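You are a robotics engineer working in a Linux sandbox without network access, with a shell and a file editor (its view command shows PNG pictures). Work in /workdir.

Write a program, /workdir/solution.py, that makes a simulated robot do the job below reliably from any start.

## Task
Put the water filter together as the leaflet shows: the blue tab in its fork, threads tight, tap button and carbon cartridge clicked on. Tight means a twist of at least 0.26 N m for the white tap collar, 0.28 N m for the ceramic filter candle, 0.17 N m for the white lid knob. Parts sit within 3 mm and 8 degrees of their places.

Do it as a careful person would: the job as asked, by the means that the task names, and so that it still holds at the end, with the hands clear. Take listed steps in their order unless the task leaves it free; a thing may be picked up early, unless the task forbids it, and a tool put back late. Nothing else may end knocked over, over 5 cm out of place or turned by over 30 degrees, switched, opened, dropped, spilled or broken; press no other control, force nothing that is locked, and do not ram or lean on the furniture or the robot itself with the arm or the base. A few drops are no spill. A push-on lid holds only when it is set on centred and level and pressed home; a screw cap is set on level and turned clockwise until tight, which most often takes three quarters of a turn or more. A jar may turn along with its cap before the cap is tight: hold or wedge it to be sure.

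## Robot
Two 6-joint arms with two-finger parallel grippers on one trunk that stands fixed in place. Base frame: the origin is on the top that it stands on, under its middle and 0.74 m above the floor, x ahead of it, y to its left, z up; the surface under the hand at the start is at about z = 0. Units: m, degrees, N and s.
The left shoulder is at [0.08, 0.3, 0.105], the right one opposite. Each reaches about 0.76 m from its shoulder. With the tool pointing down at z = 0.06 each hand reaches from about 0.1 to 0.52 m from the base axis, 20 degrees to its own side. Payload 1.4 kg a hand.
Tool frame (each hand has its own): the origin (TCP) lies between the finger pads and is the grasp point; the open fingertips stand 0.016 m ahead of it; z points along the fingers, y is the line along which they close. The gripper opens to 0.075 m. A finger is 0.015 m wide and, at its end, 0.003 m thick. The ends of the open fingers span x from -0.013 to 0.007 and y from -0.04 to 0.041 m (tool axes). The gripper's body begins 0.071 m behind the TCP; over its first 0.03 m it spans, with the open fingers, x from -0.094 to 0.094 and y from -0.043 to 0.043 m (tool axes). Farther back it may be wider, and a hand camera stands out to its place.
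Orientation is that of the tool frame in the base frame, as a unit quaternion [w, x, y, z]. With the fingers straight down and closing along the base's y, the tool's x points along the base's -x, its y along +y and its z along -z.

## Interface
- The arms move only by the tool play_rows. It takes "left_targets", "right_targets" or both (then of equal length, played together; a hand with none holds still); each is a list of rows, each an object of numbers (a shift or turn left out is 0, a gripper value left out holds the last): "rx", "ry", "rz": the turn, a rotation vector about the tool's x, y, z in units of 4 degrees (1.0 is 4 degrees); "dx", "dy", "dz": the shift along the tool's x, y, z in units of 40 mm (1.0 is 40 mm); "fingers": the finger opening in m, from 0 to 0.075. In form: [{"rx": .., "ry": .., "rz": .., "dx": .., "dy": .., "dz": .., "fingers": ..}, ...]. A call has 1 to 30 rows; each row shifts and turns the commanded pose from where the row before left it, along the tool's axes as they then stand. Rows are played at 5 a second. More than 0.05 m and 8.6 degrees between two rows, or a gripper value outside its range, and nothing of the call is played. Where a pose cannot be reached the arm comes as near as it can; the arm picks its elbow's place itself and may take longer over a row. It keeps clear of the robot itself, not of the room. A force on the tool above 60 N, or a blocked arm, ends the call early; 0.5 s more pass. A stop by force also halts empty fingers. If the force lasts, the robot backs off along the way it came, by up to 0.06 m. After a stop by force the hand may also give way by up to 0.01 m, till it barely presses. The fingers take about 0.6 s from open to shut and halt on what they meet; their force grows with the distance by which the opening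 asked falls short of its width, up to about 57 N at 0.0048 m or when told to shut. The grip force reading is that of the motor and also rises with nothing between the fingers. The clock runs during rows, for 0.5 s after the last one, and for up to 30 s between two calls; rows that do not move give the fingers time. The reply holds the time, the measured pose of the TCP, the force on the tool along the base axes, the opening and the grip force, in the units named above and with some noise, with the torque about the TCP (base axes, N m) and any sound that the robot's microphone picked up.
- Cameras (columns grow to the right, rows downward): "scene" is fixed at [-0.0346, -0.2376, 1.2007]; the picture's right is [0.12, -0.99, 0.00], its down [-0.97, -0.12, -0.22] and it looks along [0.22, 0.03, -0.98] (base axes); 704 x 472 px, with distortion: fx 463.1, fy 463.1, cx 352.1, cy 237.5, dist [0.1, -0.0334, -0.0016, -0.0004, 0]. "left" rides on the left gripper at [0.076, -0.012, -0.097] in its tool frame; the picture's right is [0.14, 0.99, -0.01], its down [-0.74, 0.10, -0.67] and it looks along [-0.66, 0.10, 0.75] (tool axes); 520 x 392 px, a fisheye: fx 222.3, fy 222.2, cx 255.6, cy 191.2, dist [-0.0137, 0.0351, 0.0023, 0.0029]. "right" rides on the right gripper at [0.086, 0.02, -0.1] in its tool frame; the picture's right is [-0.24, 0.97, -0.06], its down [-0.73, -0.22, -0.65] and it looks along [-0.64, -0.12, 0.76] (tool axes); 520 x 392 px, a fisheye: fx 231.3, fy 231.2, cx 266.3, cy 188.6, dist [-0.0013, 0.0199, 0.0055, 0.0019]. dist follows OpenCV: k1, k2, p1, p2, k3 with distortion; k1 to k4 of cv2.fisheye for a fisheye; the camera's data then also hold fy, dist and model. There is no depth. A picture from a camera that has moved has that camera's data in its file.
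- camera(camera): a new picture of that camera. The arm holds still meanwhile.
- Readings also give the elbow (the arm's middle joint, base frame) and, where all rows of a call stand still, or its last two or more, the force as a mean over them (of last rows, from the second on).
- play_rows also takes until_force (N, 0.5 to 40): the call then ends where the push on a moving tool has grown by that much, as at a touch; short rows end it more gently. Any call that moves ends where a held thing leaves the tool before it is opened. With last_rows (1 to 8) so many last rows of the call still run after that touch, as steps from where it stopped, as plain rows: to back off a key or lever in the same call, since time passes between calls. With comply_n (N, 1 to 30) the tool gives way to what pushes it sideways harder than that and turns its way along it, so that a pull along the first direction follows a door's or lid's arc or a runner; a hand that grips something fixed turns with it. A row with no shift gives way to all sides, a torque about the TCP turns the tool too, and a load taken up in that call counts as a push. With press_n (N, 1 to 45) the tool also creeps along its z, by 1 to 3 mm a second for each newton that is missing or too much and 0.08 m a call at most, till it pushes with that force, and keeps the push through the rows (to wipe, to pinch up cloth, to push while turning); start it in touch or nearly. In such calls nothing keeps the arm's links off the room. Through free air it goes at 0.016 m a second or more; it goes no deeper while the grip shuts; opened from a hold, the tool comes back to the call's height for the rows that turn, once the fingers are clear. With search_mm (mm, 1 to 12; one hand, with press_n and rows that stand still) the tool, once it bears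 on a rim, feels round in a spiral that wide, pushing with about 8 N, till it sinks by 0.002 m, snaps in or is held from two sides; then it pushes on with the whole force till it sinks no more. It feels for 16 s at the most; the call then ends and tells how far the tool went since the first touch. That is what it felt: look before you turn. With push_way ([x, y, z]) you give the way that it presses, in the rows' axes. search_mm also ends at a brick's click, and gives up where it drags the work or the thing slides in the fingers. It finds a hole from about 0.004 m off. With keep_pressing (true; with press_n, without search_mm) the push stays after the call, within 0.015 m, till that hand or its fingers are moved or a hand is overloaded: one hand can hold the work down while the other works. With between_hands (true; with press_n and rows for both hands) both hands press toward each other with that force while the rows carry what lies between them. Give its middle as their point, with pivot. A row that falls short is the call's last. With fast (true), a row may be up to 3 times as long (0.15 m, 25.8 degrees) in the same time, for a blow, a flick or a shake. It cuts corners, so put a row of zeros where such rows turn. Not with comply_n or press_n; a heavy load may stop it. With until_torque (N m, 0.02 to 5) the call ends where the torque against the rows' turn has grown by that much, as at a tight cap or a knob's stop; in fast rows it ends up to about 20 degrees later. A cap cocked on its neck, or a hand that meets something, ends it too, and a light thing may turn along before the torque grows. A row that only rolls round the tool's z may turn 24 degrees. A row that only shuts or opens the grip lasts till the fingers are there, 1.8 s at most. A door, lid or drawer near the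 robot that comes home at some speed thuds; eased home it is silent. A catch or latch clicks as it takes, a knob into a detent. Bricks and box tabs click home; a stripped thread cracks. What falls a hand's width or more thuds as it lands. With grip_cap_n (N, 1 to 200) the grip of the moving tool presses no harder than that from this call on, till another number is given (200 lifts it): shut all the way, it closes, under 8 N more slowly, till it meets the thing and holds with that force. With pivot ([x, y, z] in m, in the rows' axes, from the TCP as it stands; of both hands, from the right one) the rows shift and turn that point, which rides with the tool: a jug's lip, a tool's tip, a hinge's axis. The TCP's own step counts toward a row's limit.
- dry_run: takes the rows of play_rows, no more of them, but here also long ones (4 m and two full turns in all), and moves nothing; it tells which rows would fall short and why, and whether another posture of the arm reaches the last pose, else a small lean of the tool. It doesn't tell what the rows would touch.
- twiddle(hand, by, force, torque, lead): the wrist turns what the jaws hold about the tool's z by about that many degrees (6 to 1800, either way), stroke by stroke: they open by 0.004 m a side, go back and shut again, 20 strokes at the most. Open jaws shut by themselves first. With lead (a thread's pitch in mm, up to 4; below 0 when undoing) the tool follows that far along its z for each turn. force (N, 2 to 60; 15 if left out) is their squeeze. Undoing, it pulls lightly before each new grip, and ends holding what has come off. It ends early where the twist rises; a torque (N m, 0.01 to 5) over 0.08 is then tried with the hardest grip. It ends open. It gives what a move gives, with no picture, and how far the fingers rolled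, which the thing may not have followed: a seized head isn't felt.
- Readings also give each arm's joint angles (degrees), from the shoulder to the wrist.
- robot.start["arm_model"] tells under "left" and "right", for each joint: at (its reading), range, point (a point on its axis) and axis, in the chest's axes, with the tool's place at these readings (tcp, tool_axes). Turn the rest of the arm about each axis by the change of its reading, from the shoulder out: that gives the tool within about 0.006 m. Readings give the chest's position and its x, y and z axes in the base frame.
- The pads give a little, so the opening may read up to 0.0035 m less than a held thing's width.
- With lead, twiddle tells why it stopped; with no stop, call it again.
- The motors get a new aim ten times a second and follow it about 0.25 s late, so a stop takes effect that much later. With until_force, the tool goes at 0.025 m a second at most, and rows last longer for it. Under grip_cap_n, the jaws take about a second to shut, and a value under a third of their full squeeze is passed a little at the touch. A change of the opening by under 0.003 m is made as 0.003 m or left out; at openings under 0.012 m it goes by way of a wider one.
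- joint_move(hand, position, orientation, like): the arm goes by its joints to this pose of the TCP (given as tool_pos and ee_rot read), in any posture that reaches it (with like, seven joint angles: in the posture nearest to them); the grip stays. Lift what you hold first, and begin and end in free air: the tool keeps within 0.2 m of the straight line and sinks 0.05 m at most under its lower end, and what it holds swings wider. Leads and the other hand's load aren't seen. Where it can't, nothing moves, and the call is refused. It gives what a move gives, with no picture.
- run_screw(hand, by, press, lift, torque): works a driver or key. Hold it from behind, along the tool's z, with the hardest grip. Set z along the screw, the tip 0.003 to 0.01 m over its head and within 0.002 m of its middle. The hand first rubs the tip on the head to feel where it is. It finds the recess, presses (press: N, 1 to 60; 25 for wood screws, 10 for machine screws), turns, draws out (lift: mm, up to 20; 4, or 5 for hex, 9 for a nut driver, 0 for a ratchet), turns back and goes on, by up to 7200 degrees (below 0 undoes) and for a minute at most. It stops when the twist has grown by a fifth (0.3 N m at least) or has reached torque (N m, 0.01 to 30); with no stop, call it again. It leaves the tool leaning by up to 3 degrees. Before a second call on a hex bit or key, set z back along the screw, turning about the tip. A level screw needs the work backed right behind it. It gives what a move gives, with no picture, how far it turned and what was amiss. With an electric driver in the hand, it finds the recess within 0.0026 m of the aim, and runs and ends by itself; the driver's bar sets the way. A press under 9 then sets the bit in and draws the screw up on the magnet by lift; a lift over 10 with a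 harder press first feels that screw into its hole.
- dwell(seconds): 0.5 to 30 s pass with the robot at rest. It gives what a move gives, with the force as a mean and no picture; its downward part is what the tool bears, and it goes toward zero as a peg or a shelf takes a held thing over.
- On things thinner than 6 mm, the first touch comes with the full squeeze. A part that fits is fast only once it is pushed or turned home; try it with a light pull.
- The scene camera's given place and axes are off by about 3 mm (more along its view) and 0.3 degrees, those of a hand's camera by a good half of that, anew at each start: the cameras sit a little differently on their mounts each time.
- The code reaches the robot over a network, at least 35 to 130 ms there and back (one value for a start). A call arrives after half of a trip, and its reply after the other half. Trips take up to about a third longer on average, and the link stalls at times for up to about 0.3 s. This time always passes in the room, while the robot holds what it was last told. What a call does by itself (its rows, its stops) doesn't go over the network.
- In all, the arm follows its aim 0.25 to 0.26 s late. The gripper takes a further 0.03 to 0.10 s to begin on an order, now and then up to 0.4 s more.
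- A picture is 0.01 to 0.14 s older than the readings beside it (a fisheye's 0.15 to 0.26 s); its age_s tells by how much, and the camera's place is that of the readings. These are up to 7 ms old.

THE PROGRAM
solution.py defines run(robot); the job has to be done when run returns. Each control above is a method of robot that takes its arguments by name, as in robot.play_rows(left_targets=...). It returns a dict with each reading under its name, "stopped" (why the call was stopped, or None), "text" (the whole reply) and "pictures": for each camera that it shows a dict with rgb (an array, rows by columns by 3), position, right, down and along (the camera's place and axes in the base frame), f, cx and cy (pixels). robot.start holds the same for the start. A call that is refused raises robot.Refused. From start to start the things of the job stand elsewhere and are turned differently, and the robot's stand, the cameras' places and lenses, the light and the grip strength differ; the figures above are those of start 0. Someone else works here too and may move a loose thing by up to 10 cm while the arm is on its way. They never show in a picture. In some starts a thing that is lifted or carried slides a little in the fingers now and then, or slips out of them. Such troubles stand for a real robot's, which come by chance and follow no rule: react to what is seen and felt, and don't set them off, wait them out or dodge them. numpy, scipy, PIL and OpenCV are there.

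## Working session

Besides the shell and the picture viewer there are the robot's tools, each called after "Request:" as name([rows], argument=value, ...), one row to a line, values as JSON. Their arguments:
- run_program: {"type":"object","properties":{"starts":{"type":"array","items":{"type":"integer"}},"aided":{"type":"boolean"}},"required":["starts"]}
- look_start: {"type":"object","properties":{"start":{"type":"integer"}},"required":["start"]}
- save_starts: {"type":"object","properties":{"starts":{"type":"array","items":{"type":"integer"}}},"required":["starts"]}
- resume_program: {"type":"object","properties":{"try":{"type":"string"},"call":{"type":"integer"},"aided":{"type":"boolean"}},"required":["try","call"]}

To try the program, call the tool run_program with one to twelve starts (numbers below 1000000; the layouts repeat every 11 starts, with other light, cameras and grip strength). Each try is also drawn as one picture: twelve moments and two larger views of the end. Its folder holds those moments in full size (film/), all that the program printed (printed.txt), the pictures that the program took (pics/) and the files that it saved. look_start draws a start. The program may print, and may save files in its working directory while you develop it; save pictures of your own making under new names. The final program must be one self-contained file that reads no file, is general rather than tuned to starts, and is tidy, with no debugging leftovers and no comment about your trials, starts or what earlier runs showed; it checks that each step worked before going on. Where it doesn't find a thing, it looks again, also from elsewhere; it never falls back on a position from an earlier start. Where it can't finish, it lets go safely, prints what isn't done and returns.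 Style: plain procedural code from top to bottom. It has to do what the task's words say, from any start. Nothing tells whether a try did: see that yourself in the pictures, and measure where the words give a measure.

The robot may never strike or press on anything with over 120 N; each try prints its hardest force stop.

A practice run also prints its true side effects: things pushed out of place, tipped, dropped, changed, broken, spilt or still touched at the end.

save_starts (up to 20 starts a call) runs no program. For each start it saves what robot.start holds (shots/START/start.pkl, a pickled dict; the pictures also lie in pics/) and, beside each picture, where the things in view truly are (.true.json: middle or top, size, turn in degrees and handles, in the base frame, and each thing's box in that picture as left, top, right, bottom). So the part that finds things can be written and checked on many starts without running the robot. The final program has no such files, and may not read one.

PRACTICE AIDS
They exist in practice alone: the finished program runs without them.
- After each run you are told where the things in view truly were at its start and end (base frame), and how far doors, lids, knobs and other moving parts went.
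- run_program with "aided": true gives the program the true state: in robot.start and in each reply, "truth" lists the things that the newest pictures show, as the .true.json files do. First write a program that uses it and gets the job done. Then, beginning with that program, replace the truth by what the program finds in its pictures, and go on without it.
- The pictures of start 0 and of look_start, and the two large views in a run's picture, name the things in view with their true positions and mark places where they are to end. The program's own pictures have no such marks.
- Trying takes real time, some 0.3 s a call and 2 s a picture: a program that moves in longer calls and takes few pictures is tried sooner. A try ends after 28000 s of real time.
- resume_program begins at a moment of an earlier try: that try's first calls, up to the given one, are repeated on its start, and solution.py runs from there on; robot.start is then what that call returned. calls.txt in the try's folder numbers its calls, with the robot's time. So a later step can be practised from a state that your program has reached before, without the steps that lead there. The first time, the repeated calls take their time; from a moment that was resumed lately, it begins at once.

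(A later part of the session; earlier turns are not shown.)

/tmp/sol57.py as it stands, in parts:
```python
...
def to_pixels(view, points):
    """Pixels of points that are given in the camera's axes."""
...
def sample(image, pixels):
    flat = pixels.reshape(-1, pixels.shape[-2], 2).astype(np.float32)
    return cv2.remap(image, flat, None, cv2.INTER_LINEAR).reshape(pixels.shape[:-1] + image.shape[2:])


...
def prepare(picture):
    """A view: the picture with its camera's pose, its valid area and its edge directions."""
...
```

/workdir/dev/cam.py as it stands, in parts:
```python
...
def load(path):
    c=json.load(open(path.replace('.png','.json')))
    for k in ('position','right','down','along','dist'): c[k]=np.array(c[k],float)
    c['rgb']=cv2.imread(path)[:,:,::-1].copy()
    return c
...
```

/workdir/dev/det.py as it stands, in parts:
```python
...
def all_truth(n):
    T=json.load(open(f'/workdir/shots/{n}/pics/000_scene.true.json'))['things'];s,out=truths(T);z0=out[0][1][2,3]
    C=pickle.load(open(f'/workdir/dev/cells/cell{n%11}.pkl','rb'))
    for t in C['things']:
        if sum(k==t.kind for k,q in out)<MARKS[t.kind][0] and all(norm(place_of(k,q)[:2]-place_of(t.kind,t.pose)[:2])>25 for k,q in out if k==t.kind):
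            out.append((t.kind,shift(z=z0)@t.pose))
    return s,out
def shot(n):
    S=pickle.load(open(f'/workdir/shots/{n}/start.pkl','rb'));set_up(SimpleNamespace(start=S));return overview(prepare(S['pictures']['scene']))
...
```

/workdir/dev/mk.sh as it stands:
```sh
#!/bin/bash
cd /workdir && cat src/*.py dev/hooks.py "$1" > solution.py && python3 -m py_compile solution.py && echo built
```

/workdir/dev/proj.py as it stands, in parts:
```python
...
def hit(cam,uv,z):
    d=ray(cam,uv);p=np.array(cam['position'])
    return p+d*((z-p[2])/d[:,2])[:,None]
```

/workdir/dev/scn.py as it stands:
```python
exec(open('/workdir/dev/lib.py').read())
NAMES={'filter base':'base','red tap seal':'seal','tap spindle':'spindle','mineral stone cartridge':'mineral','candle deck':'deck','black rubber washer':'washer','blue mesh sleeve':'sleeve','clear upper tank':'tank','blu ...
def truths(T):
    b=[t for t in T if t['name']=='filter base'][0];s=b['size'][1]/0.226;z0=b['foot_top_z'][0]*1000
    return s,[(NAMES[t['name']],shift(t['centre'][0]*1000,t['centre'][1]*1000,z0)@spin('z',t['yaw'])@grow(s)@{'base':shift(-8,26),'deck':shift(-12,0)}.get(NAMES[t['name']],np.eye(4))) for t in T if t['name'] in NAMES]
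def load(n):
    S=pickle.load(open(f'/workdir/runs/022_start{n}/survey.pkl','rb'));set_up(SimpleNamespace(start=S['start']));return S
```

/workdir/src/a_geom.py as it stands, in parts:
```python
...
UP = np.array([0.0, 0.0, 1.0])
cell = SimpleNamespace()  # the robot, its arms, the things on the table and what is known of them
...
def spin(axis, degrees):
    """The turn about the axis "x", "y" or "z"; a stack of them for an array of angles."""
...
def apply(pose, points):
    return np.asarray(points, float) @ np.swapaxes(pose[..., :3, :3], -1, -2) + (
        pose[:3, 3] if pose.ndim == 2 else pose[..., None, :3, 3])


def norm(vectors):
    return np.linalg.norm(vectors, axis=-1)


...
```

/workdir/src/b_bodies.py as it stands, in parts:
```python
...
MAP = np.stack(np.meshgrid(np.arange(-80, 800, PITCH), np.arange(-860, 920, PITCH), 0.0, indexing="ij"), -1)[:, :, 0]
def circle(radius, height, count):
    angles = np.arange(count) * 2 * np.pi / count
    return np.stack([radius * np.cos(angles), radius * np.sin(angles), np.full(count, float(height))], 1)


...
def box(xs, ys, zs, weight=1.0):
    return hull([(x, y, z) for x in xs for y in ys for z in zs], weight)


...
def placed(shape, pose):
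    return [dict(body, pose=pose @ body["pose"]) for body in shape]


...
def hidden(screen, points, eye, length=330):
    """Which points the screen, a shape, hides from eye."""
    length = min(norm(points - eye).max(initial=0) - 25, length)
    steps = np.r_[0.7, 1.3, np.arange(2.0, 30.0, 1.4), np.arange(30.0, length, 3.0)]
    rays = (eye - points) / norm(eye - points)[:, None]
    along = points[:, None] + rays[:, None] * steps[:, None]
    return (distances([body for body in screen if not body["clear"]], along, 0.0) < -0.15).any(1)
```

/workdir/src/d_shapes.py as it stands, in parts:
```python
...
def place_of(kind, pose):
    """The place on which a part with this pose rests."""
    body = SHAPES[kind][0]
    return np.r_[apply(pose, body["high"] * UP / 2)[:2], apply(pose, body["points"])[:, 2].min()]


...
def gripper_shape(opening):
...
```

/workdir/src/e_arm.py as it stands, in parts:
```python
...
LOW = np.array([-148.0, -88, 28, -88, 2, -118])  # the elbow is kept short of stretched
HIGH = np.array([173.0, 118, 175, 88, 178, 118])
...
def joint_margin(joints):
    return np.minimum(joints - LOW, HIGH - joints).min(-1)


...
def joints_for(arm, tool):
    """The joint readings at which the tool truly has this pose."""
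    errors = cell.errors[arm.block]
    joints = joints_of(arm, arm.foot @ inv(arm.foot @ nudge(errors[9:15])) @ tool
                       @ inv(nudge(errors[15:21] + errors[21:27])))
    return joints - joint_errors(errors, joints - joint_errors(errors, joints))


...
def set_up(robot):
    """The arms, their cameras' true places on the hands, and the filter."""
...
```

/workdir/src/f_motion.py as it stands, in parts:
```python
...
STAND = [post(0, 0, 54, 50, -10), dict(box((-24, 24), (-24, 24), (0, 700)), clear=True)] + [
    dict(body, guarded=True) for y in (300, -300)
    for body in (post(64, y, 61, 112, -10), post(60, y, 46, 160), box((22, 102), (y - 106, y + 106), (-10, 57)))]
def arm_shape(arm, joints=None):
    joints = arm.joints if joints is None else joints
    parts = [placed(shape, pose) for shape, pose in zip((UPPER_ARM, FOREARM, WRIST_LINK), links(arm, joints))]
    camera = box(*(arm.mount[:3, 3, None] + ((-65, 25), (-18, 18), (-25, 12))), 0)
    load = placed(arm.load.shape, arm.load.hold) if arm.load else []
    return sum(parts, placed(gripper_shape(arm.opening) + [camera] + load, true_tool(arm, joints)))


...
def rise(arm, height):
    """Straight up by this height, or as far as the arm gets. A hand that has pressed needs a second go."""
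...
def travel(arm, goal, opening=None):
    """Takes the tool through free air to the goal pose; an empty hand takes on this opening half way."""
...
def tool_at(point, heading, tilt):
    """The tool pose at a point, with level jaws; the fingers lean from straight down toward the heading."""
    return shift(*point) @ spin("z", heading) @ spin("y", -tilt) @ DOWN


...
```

View /tmp/v.jpg

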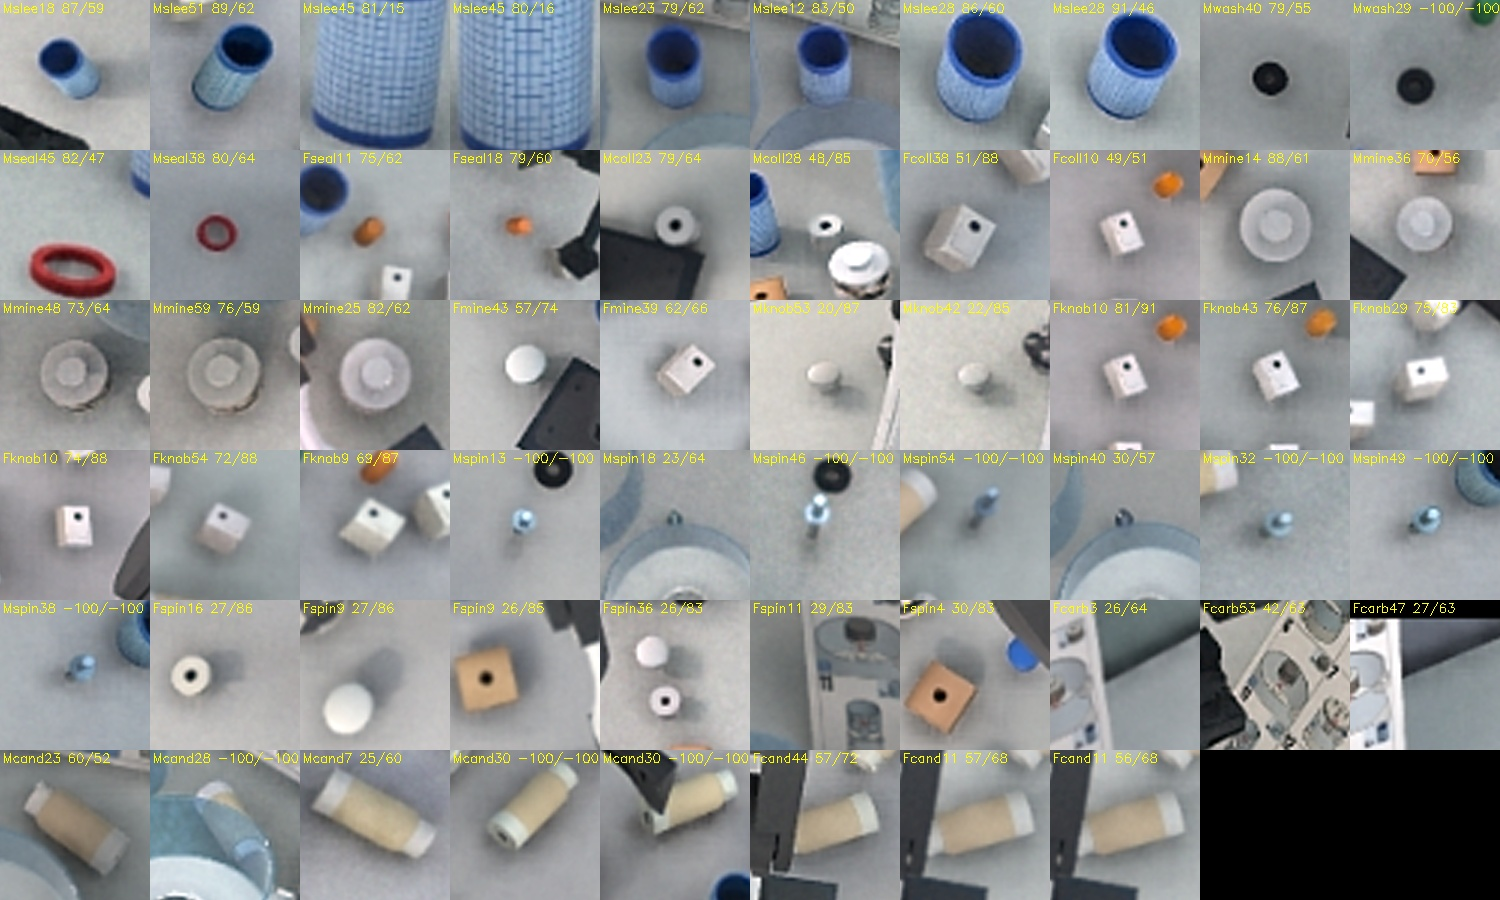

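```bash
cd /workdir && python3 - <<'EOF'
import json,numpy as np,cv2
o=[]
for n in range(60):
    j=json.load(open(f'shots/{n}/pics/000_scene.json'));im=cv2.imread(f'shots/{n}/pics/000_scene.png')
    o.append((j['position'][2],f"{n}:({j['position'][0]:.2f},{j['position'][1]:.2f},{j['position'][2]:.2f}) t{np.degrees(np.arccos(-j['along'][2])):.0f} f{j['f']:.0f} {im.shape[1]}"))
print('; '.join(x[1].replace('0.','.') for x in sorted(o)))
L=[int(x[1].split(':')[0]) for x in sorted(o)[:6]]
ims=[cv2.putText(cv2.resize(cv2.imread(f'shots/{n}/pics/000_scene.png'),(640,430)),str(n),(5,25),0,1,(0,255,255),2) for n in L]
cv2.imwrite('/tmp/v.jpg',np.vstack([np.hstack(ims[i:i+2]) for i in(0,2,4)]))
EOF
```

```text
45:(-.10,-.95,.35) t74 f633 704; 28:(-.12,-.50,.86) t42 f429 704; 53:(.09,-.39,.95) t37 f408 704; 42:(.09,-.33,1.00) t34 f392 704; 12:(-.00,-.27,1.10) t14 f423 704; 51:(.18,.53,1.10) t18 f460 704; 34:(.02,-.26,1.11) t12 f434 704; 3:(.08,.34,1.11) t18 f452 704; 41:(.02,.26,1.11) t18 f489 704; 47:(.08,.29,1.12) t16 f476 704; 29:(.17,.45,1.12) t15 f474 704; 7:(.13,.38,1.13) t16 f481 704; 4:(.05,.42,1.13) t18 f482 704; 8:(.08,.27,1.13) t16 f470 704; 30:(.13,.32,1.13) t15 f462 704; 18:(.14,.05,1.13) t15 f346 704; 40:(.13,.08,1.14) t15 f387 704; 13:(.13,.31,1.14) t14 f491 704; 54:(-.01,.48,1.14) t19 f508 704; 6:(.05,-.01,1.14) t17 f517 704; 23:(.11,-.16,1.15) t6 f444 704; 5:(.06,.27,1.15) t16 f566 704; 52:(.11,.16,1.15) t13 f494 704; 38:(.07,.22,1.15) t16 f549 704; 14:(.14,.23,1.15) t11 f501 704; 19:(.14,.20,1.15) t12 f495 704; 26:(.09,.37,1.15) t14 f458 704; 36:(.09,-.04,1.15) t15 f391 704; 2:(.12,.22,1.15) t13 f473 704; 31:(.01,.36,1.15) t15 f520 704; 9:(.03,.38,1.15) t15 f510 704; 57:(.12,.15,1.16) t11 f540 704; 55:(-.15,-.28,1.16) t17 f453 704; 49:(.12,.27,1.16) t12 f590 704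; 37:(.12,.29,1.17) t13 f503 704; 27:(.16,.24,1.17) t11 f567 704; 58:(-.16,.81,1.18) t40 f633 704; 35:(-.06,-.70,1.18) t40 f605 704; 44:(-.05,-.31,1.19) t11 f426 704; 0:(-.03,-.24,1.20) t13 f463 704; 32:(.11,.22,1.20) t14 f576 704; 33:(.02,-.28,1.21) t7 f397 704; 22:(.06,-.18,1.22) t12 f548 704; 46:(-.03,.78,1.30) t31 f646 704; 17:(-.14,-.11,1.44) t22 f639 704; 20:(-.11,.59,1.44) t21 f634 704; 56:(-.12,-.25,1.44) t16 f639 704; 1:(-.16,-.03,1.44) t20 f633 704; 50:(-.06,-.22,1.45) t20 f566 704; 59:(-.06,.51,1.45) t20 f658 704; 39:(-.05,-.19,1.46) t19 f578 704; 16:(-.11,.26,1.46) t19 f627 704; 25:(.01,.36,1.46) t16 f639 704; 43:(-.14,-.05,1.46) t25 f597 704; 24:(-.04,.18,1.48) t15 f633 704; 15:(-.03,.43,1.48) t17 f633 704; 10:(-.07,-.04,1.49) t22 f566 704; 48:(-.00,.23,1.51) t15 f639 704; 21:(-.06,.28,1.52) t15 f633 704; 11:(-.08,-.33,1.54) t11 f591 704
```

View /tmp/v.jpg

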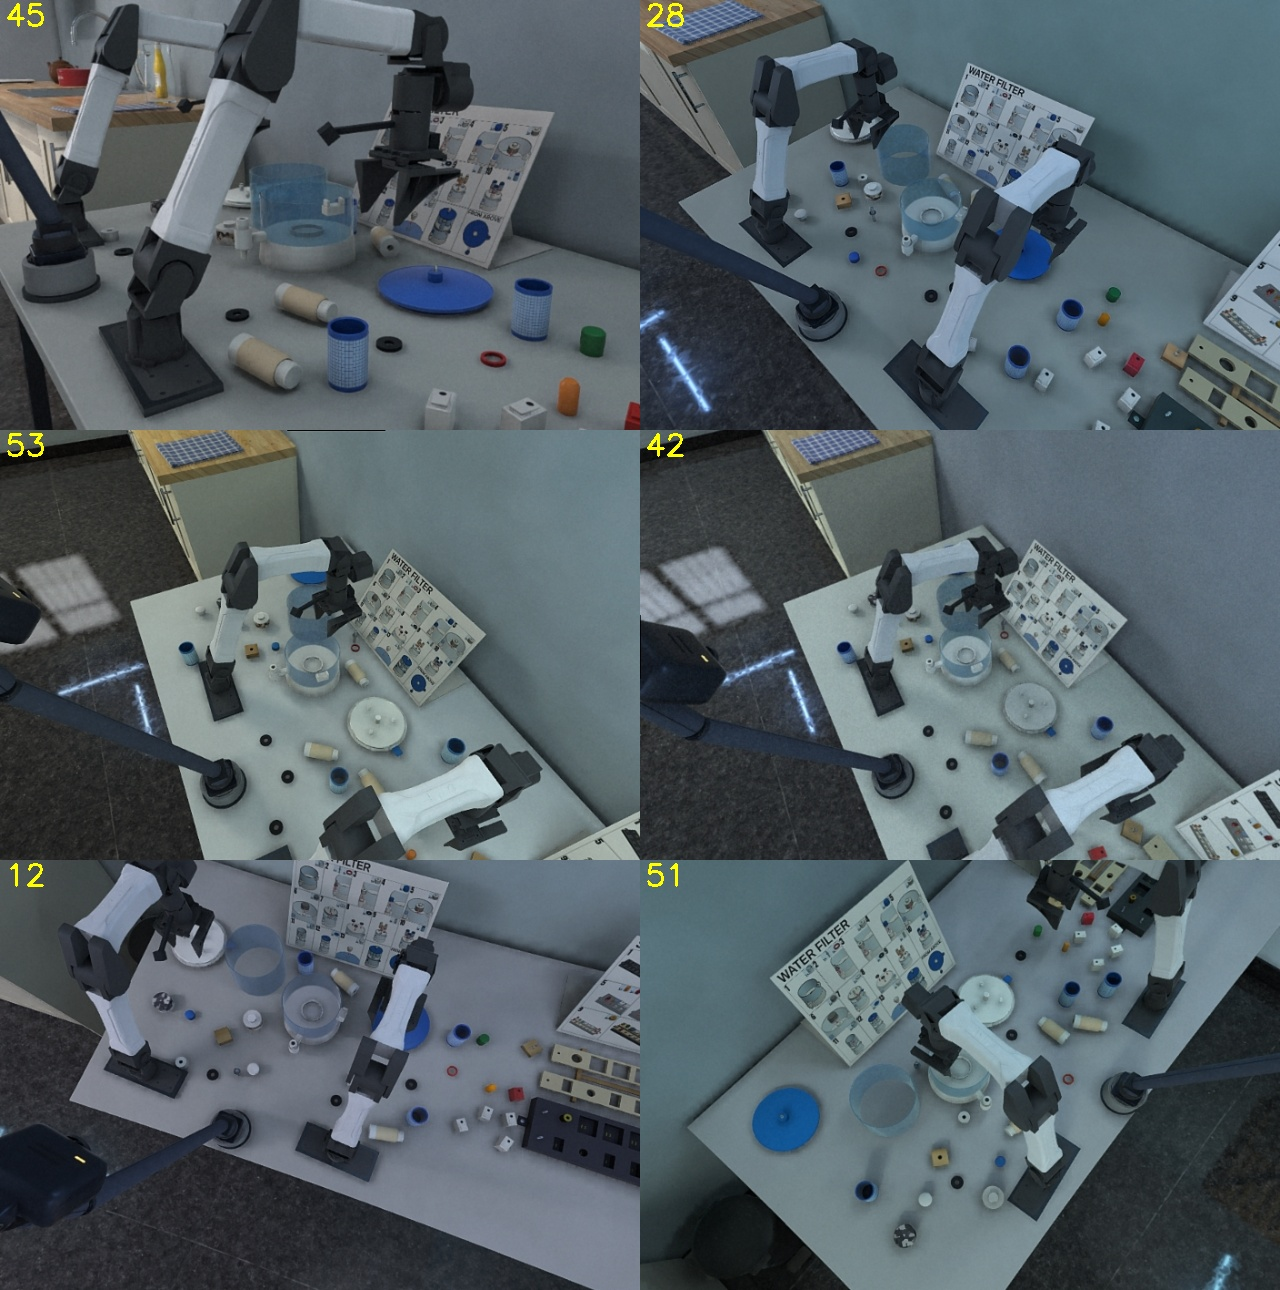

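```bash
cd /workdir && sed -n '/^def heap/,/^def hidden/p' src/b_bodies.py; grep -n "MAP\b\|PITCH =" src/a_geom.py src/b_bodies.py | head -4; cat > /tmp/t.py <<'EOF'
exec(open('/workdir/dev/det.py').read().split("if __name__")[0])
shot(0);arm=cell.arms[0];print(LOW,HIGH)
for tilt in(-15,0,10,20,30):
    o=[]
    for z in(200,240,280,320,360,400):
        outs=np.arange(100,700,10);T=np.array([arm.foot@tool_at((r,0,z),0,tilt) for r in outs]);ok=joint_margin(joints_for(arm,T))>3
        if ok.any(): c=(T[ok]@arm.mount)[:,:3,3];o.append(f'z{z}:{outs[ok].min()}-{outs[ok].max()}(cam {c[0,0]-60:.0f}-{c[-1,0]-60:.0f},h{c[0,2]:.0f})')
    print(tilt,*o)
P=np.array([place_of(k,q)[:2] for n in range(60) for k,q in all_truth(n)[1]])
H=np.histogram2d(P[:,0],P[:,1],[np.arange(-100,801,100),np.arange(-500,901,100)])[0].astype(int);print('y from -500');print(H)
EOF
python3 /tmp/t.py
```

```text
def heap(area, height, slope=0.0):
    """A body of this height that covers an area of the table's map, and leans away from the robot by this slope."""
    pose = np.eye(4)
    pose[0, 2] = slope
    return {"map": cv2.distanceTransform(np.uint8(~area), cv2.DIST_L2, 5) * PITCH, "pose": pose, "clear": True,
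            "low": MAP[0, 0] - 20 * UP, "high": MAP[-1, -1] + height * UP}


def placed(shape, pose):
    return [dict(body, pose=pose @ body["pose"]) for body in shape]


def distances(shape, points, most=FAR):
    """How far each point lies outside the shape, up to most."""
    flat = points.reshape(-1, 3)
    nearest = np.full(len(flat), most)
    for body in shape:
        size = size_of(body["pose"])
        middle = apply(body["pose"], (body["low"] + body["high"]) / 2)
        near = np.flatnonzero(np.abs(flat[:, 1] - middle[1]) < size * norm(body["high"] - body["low"]) / 2 + most)
        local = apply(inv(body["pose"]), flat[near])
        within = np.all((local > body["low"] - most) & (local < body["high"] + most), -1)
        near, local = near[within], local[within]
        if "planes" in body:
            found = (local @ body["planes"][:, :3].T + body["planes"][:, 3]).max(1)
        elif "map" in body:
            cells = ((local[:, :2] - body["low"][:2]) / PITCH + 0.5).astype(int).clip(0, np.array(body["map"].shape) - 1)
            found = np.maximum(body["map"][cells[:, 0], cells[:, 1]], local[:, 2] - body["high"][2])
        else:
            cells = (np.stack([local[:, 2] - body["low"][2] + FAR, np.hypot(local[:, 0], local[:, 1])]) * 5 + 0.5).astype(int)
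            found = body["grid"].take(np.ravel_multi_index(cells, body["grid"].shape, mode="clip"))
        found = np.maximum(found, 0.4 * found + 5) if body.get("guarded") else found  # the robot itself keeps off it
        nearest[near] = np.minimum(nearest[near], found * size)
    return nearest.reshape(points.shape[:-1])


def body_outline(body, eye, spacing):
    """Pieces of a body's edges and flanks as seen from eye: each its points, directions and weight."""
    lines = [(a, b, body["weight"]) for a, b in body.get("lines", [])]
    corners = body.get("corners", np.zeros((0, 3)))
    facing = np.arctan2(eye[1], eye[0])
    for (r0, z0, _), (r, z, weight), (r2, z2, _) in zip(np.roll(corners, 1, 0), corners, np.roll(corners, -1, 0)):
        if r > 0:
            out = apply(spin("z", np.degrees(facing)), circle(1, 0, int(np.clip(2 * np.pi * r / spacing, 10, 120))))
            before, after = ((out @ eye - r) * fall + (eye[2] - z) * run for fall, run in ((z0 - z, r - r0), (z - z2, r2 - r)))
            weights = np.where(before * after < 0, 1.0, weight)
            yield (r * out + z * UP)[weights > 0], np.cross(UP, out)[weights > 0], weights[weights > 0]
        if z - z2 > 0.5 and max(r, r2) > 0:
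            cosine = (r + (r2 - r) * (eye[2] - z) / (z2 - z)) / max(np.hypot(*eye[:2]), 1e-6)
            for a in (facing + np.arccos(cosine) * side for side in (1, -1) if abs(cosine) < 1):
                out = np.array([np.cos(a), np.sin(a), 0.0])
                lines.append((r * out + z * UP, r2 * out + z2 * UP, 1.0))
    for a, b, weight in lines:
        count = int(norm(b - a) / spacing + 0.3)
        yield (a + (np.arange(count)[:, None] + 0.5) / max(count, 1) * (b - a),
               np.tile((b - a) / norm(b - a), (count, 1)), weight)


def outline(shape, eye, pitch):
    """Points on the shape's edges and flanks, pitch apart as seen from eye, with directions and weights."""
    points, ways, weights = [], [], []
    for body in shape:
        local = apply(inv(body["pose"]), eye)
        for piece, way, weight in body_outline(body, local, pitch * norm(local - (body["low"] + body["high"]) / 2)):
            points.append(apply(body["pose"], piece))
            ways.append(way @ body["pose"][:3, :3].T)
            weights.append(np.ones(len(piece)) * weight)
    return np.concatenate(points), np.concatenate(ways), np.concatenate(weights)


def hidden(screen, points, eye, length=330):
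src/b_bodies.py:6:PITCH = 2.0  # of the table's map
src/b_bodies.py:7:MAP = np.stack(np.meshgrid(np.arange(-80, 800, PITCH), np.arange(-860, 920, PITCH), 0.0, indexing="ij"), -1)[:, :, 0]
src/b_bodies.py:52:            "low": MAP[0, 0] - 20 * UP, "high": MAP[-1, -1] + height * UP}
[-148.  -88.   28.  -88.    2. -118.] [173. 118. 175.  88. 178. 118.]
-15
0
10 z200:210-310(cam 118-218,h283)
20 z200:130-430(cam 25-325,h266) z240:220-350(cam 115-245,h306)
30 z200:100-490(cam -15-375,h247) z240:140-450(cam 25-335,h287) z280:210-390(cam 95-275,h327)
y from -500
[[ 0  0  0  0  0  0  0  0  0  0  0  0  0  0]
 [ 0  0  0 17  5  0 11  0  0 16  0 10  0  0]
 [ 7  6 21 16 33 49 29 22 27 26 16  5  0  0]
 [12 16 24 37 22 11 26 18 23 20 21 11  5  0]
 [17 17 11 21 32 22 17 41 32 24 11  5  0  0]
 [ 6 23 27 17 28 16 11 38 22 15  0 11  0  0]
 [ 0  0  0 11 16 21 12 10 10 11  5  5  0  0]
 [ 0  0  0  6  0  0  0  0  0  6  5 10  0  0]
 [ 0  0  0  0  0  0  0  0  0  0  0  0  0  0]]
```

```bash
cd /workdir && cat > /tmp/t.py <<'EOF'
exec(open('/workdir/dev/det.py').read().split("if __name__")[0])
shot(0);arm=cell.arms[0];V={a.name:prepare(cell.robot.start['pictures'][a.name]) for a in cell.arms}
G=MAP[::8,::8]
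def cov(arm,tool):
    q=joints_for(arm,tool);cam=tool@arm.mount;v=V[arm.name];P=G.reshape(-1,3);L=apply(inv(cam),P)
    ok=(sample(v.valid,to_pixels(v,L)[None])[0]>0)&(L[:,2]>0)&(norm(P[:,:2]-cam[:2,3])<1.1*cam[2,3])
    ok[ok]=~hidden(arm_shape(arm,q)+STAND,P[ok]+3*UP,cam[:3,3],norm(P[ok]-cam[:3,3]).min()-40)
    mask=np.zeros_like(v.valid)
    for b in placed(gripper_shape(75),tool): cv2.fillConvexPoly(mask,cv2.convexHull(to_pixels(v,apply(inv(cam)@b['pose'],b['points'])).astype(np.int32)),1)
    ok&=sample(mask,to_pixels(v,L)[None])[0]==0
    return ok.reshape(G.shape[:2]),joint_margin(q),cam[:3,3]
ims=[]
for out,z,tilt,roll,yaw in((230,240,20,0,0),(440,240,30,0,0),(230,330,42,100,0),(400,320,42,100,0),(200,360,50,110,0),(440,360,55,110,0),(200,400,60,110,0),(440,380,60,110,0),(200,380,60,110,30),(440,360,60,110,30),(200,380,60,110,-30),(440,360,60,110,-30)):
    c,m,p=cov(arm,arm.foot@tool_at((out,0,z),0,tilt)@spin('x',yaw)@spin('z',roll));print(out,z,tilt,roll,yaw,round(m),p.round(),c.sum()*256/1e6)
    im=cv2.resize(np.uint8(c[::-1,::-1])[:,:75]*200+30,None,fx=4,fy=4,interpolation=0);cv2.circle(im,(int((920-300)/4),int((800-60)/4)),5,128,-1);ims.append(im)
cv2.imwrite('/tmp/v.jpg',np.vstack([np.hstack(ims[i:i+4]) for i in(0,4,8)]))
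EOF
python3 /tmp/t.py
```

```text
230 240 20 0 0 4 [185. 290. 306.] 0.141312
440 240 30 0 0 10 [385. 290. 287.] 0.090112
230 330 42 100 0 9 [227. 377. 405.] 0.227328
400 320 42 100 0 24 [397. 377. 395.] 0.222208
200 360 50 110 0 7 [196. 375. 436.] 0.250624
440 360 55 110 0 13 [429. 375. 430.] 0.212224
200 400 60 110 0 11 [183. 375. 464.] 0.248832
440 380 60 110 0 12 [423. 375. 444.] 0.197888
200 380 60 110 30 -38 [227. 414. 418.] 0.180736
440 360 60 110 30 2 [467. 414. 398.] 0.1728
200 380 60 110 -30 -20 [162. 316. 456.] 0.281856
440 360 60 110 -30 22 [402. 316. 436.] 0.227584
```

View /tmp/v.jpg

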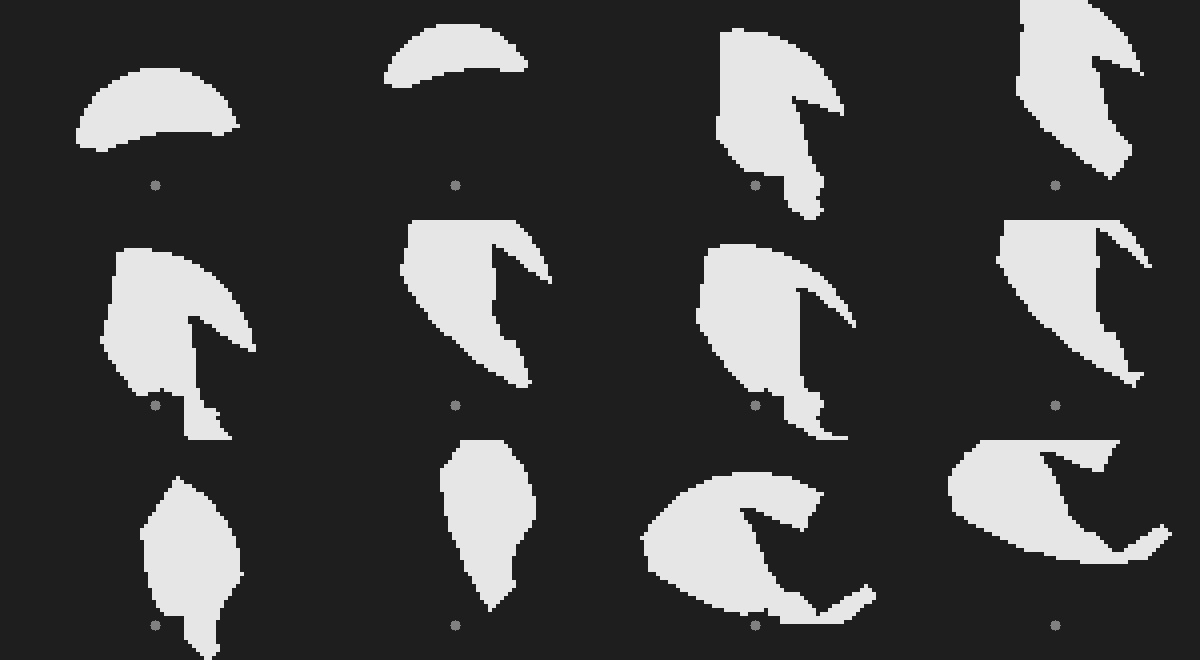

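```bash
cd /workdir && cat > exp/tour.py <<'EOF'
def experiment(robot):
    set_up(robot);D=dict(start=dict(robot.start),shots=[])
    def shoot(name):
        r=robot.camera(camera=name)
        D['shots'].append(dict(name=name,pic=r['pictures'][name],reply={k:v for k,v in cell.reply.items() if k not in('pictures','truth')},truth=r.get('truth')))
    cell.clutter = [box((-100, 900), (-1200, 1200), (-10, 130)), box((600, 900), (-1200, 1200), (0, 400))]
    for arm in cell.arms: rise(arm, 50)
    for arm in cell.arms: travel(arm, arm.foot @ spin("z", 105 * arm.side) @ tool_at((270, 0, 250), 0, 40))
    shoot('scene')
    for arm in cell.arms:
        for i,heading in enumerate(range(-80,110,26)):
            travel(arm, arm.foot @ spin("z", heading * arm.side) @ tool_at(((240,400)[i%2], 0, 325), 0, 42) @ spin('z',100*arm.side),0)
            shoot(arm.name)
        travel(arm, arm.foot @ spin("z", 105 * arm.side) @ tool_at((270, 0, 250), 0, 40))
    pickle.dump(D,open('tour.pkl','wb'))
EOF
dev/mk.sh exp/tour.py
```

```text
built
```

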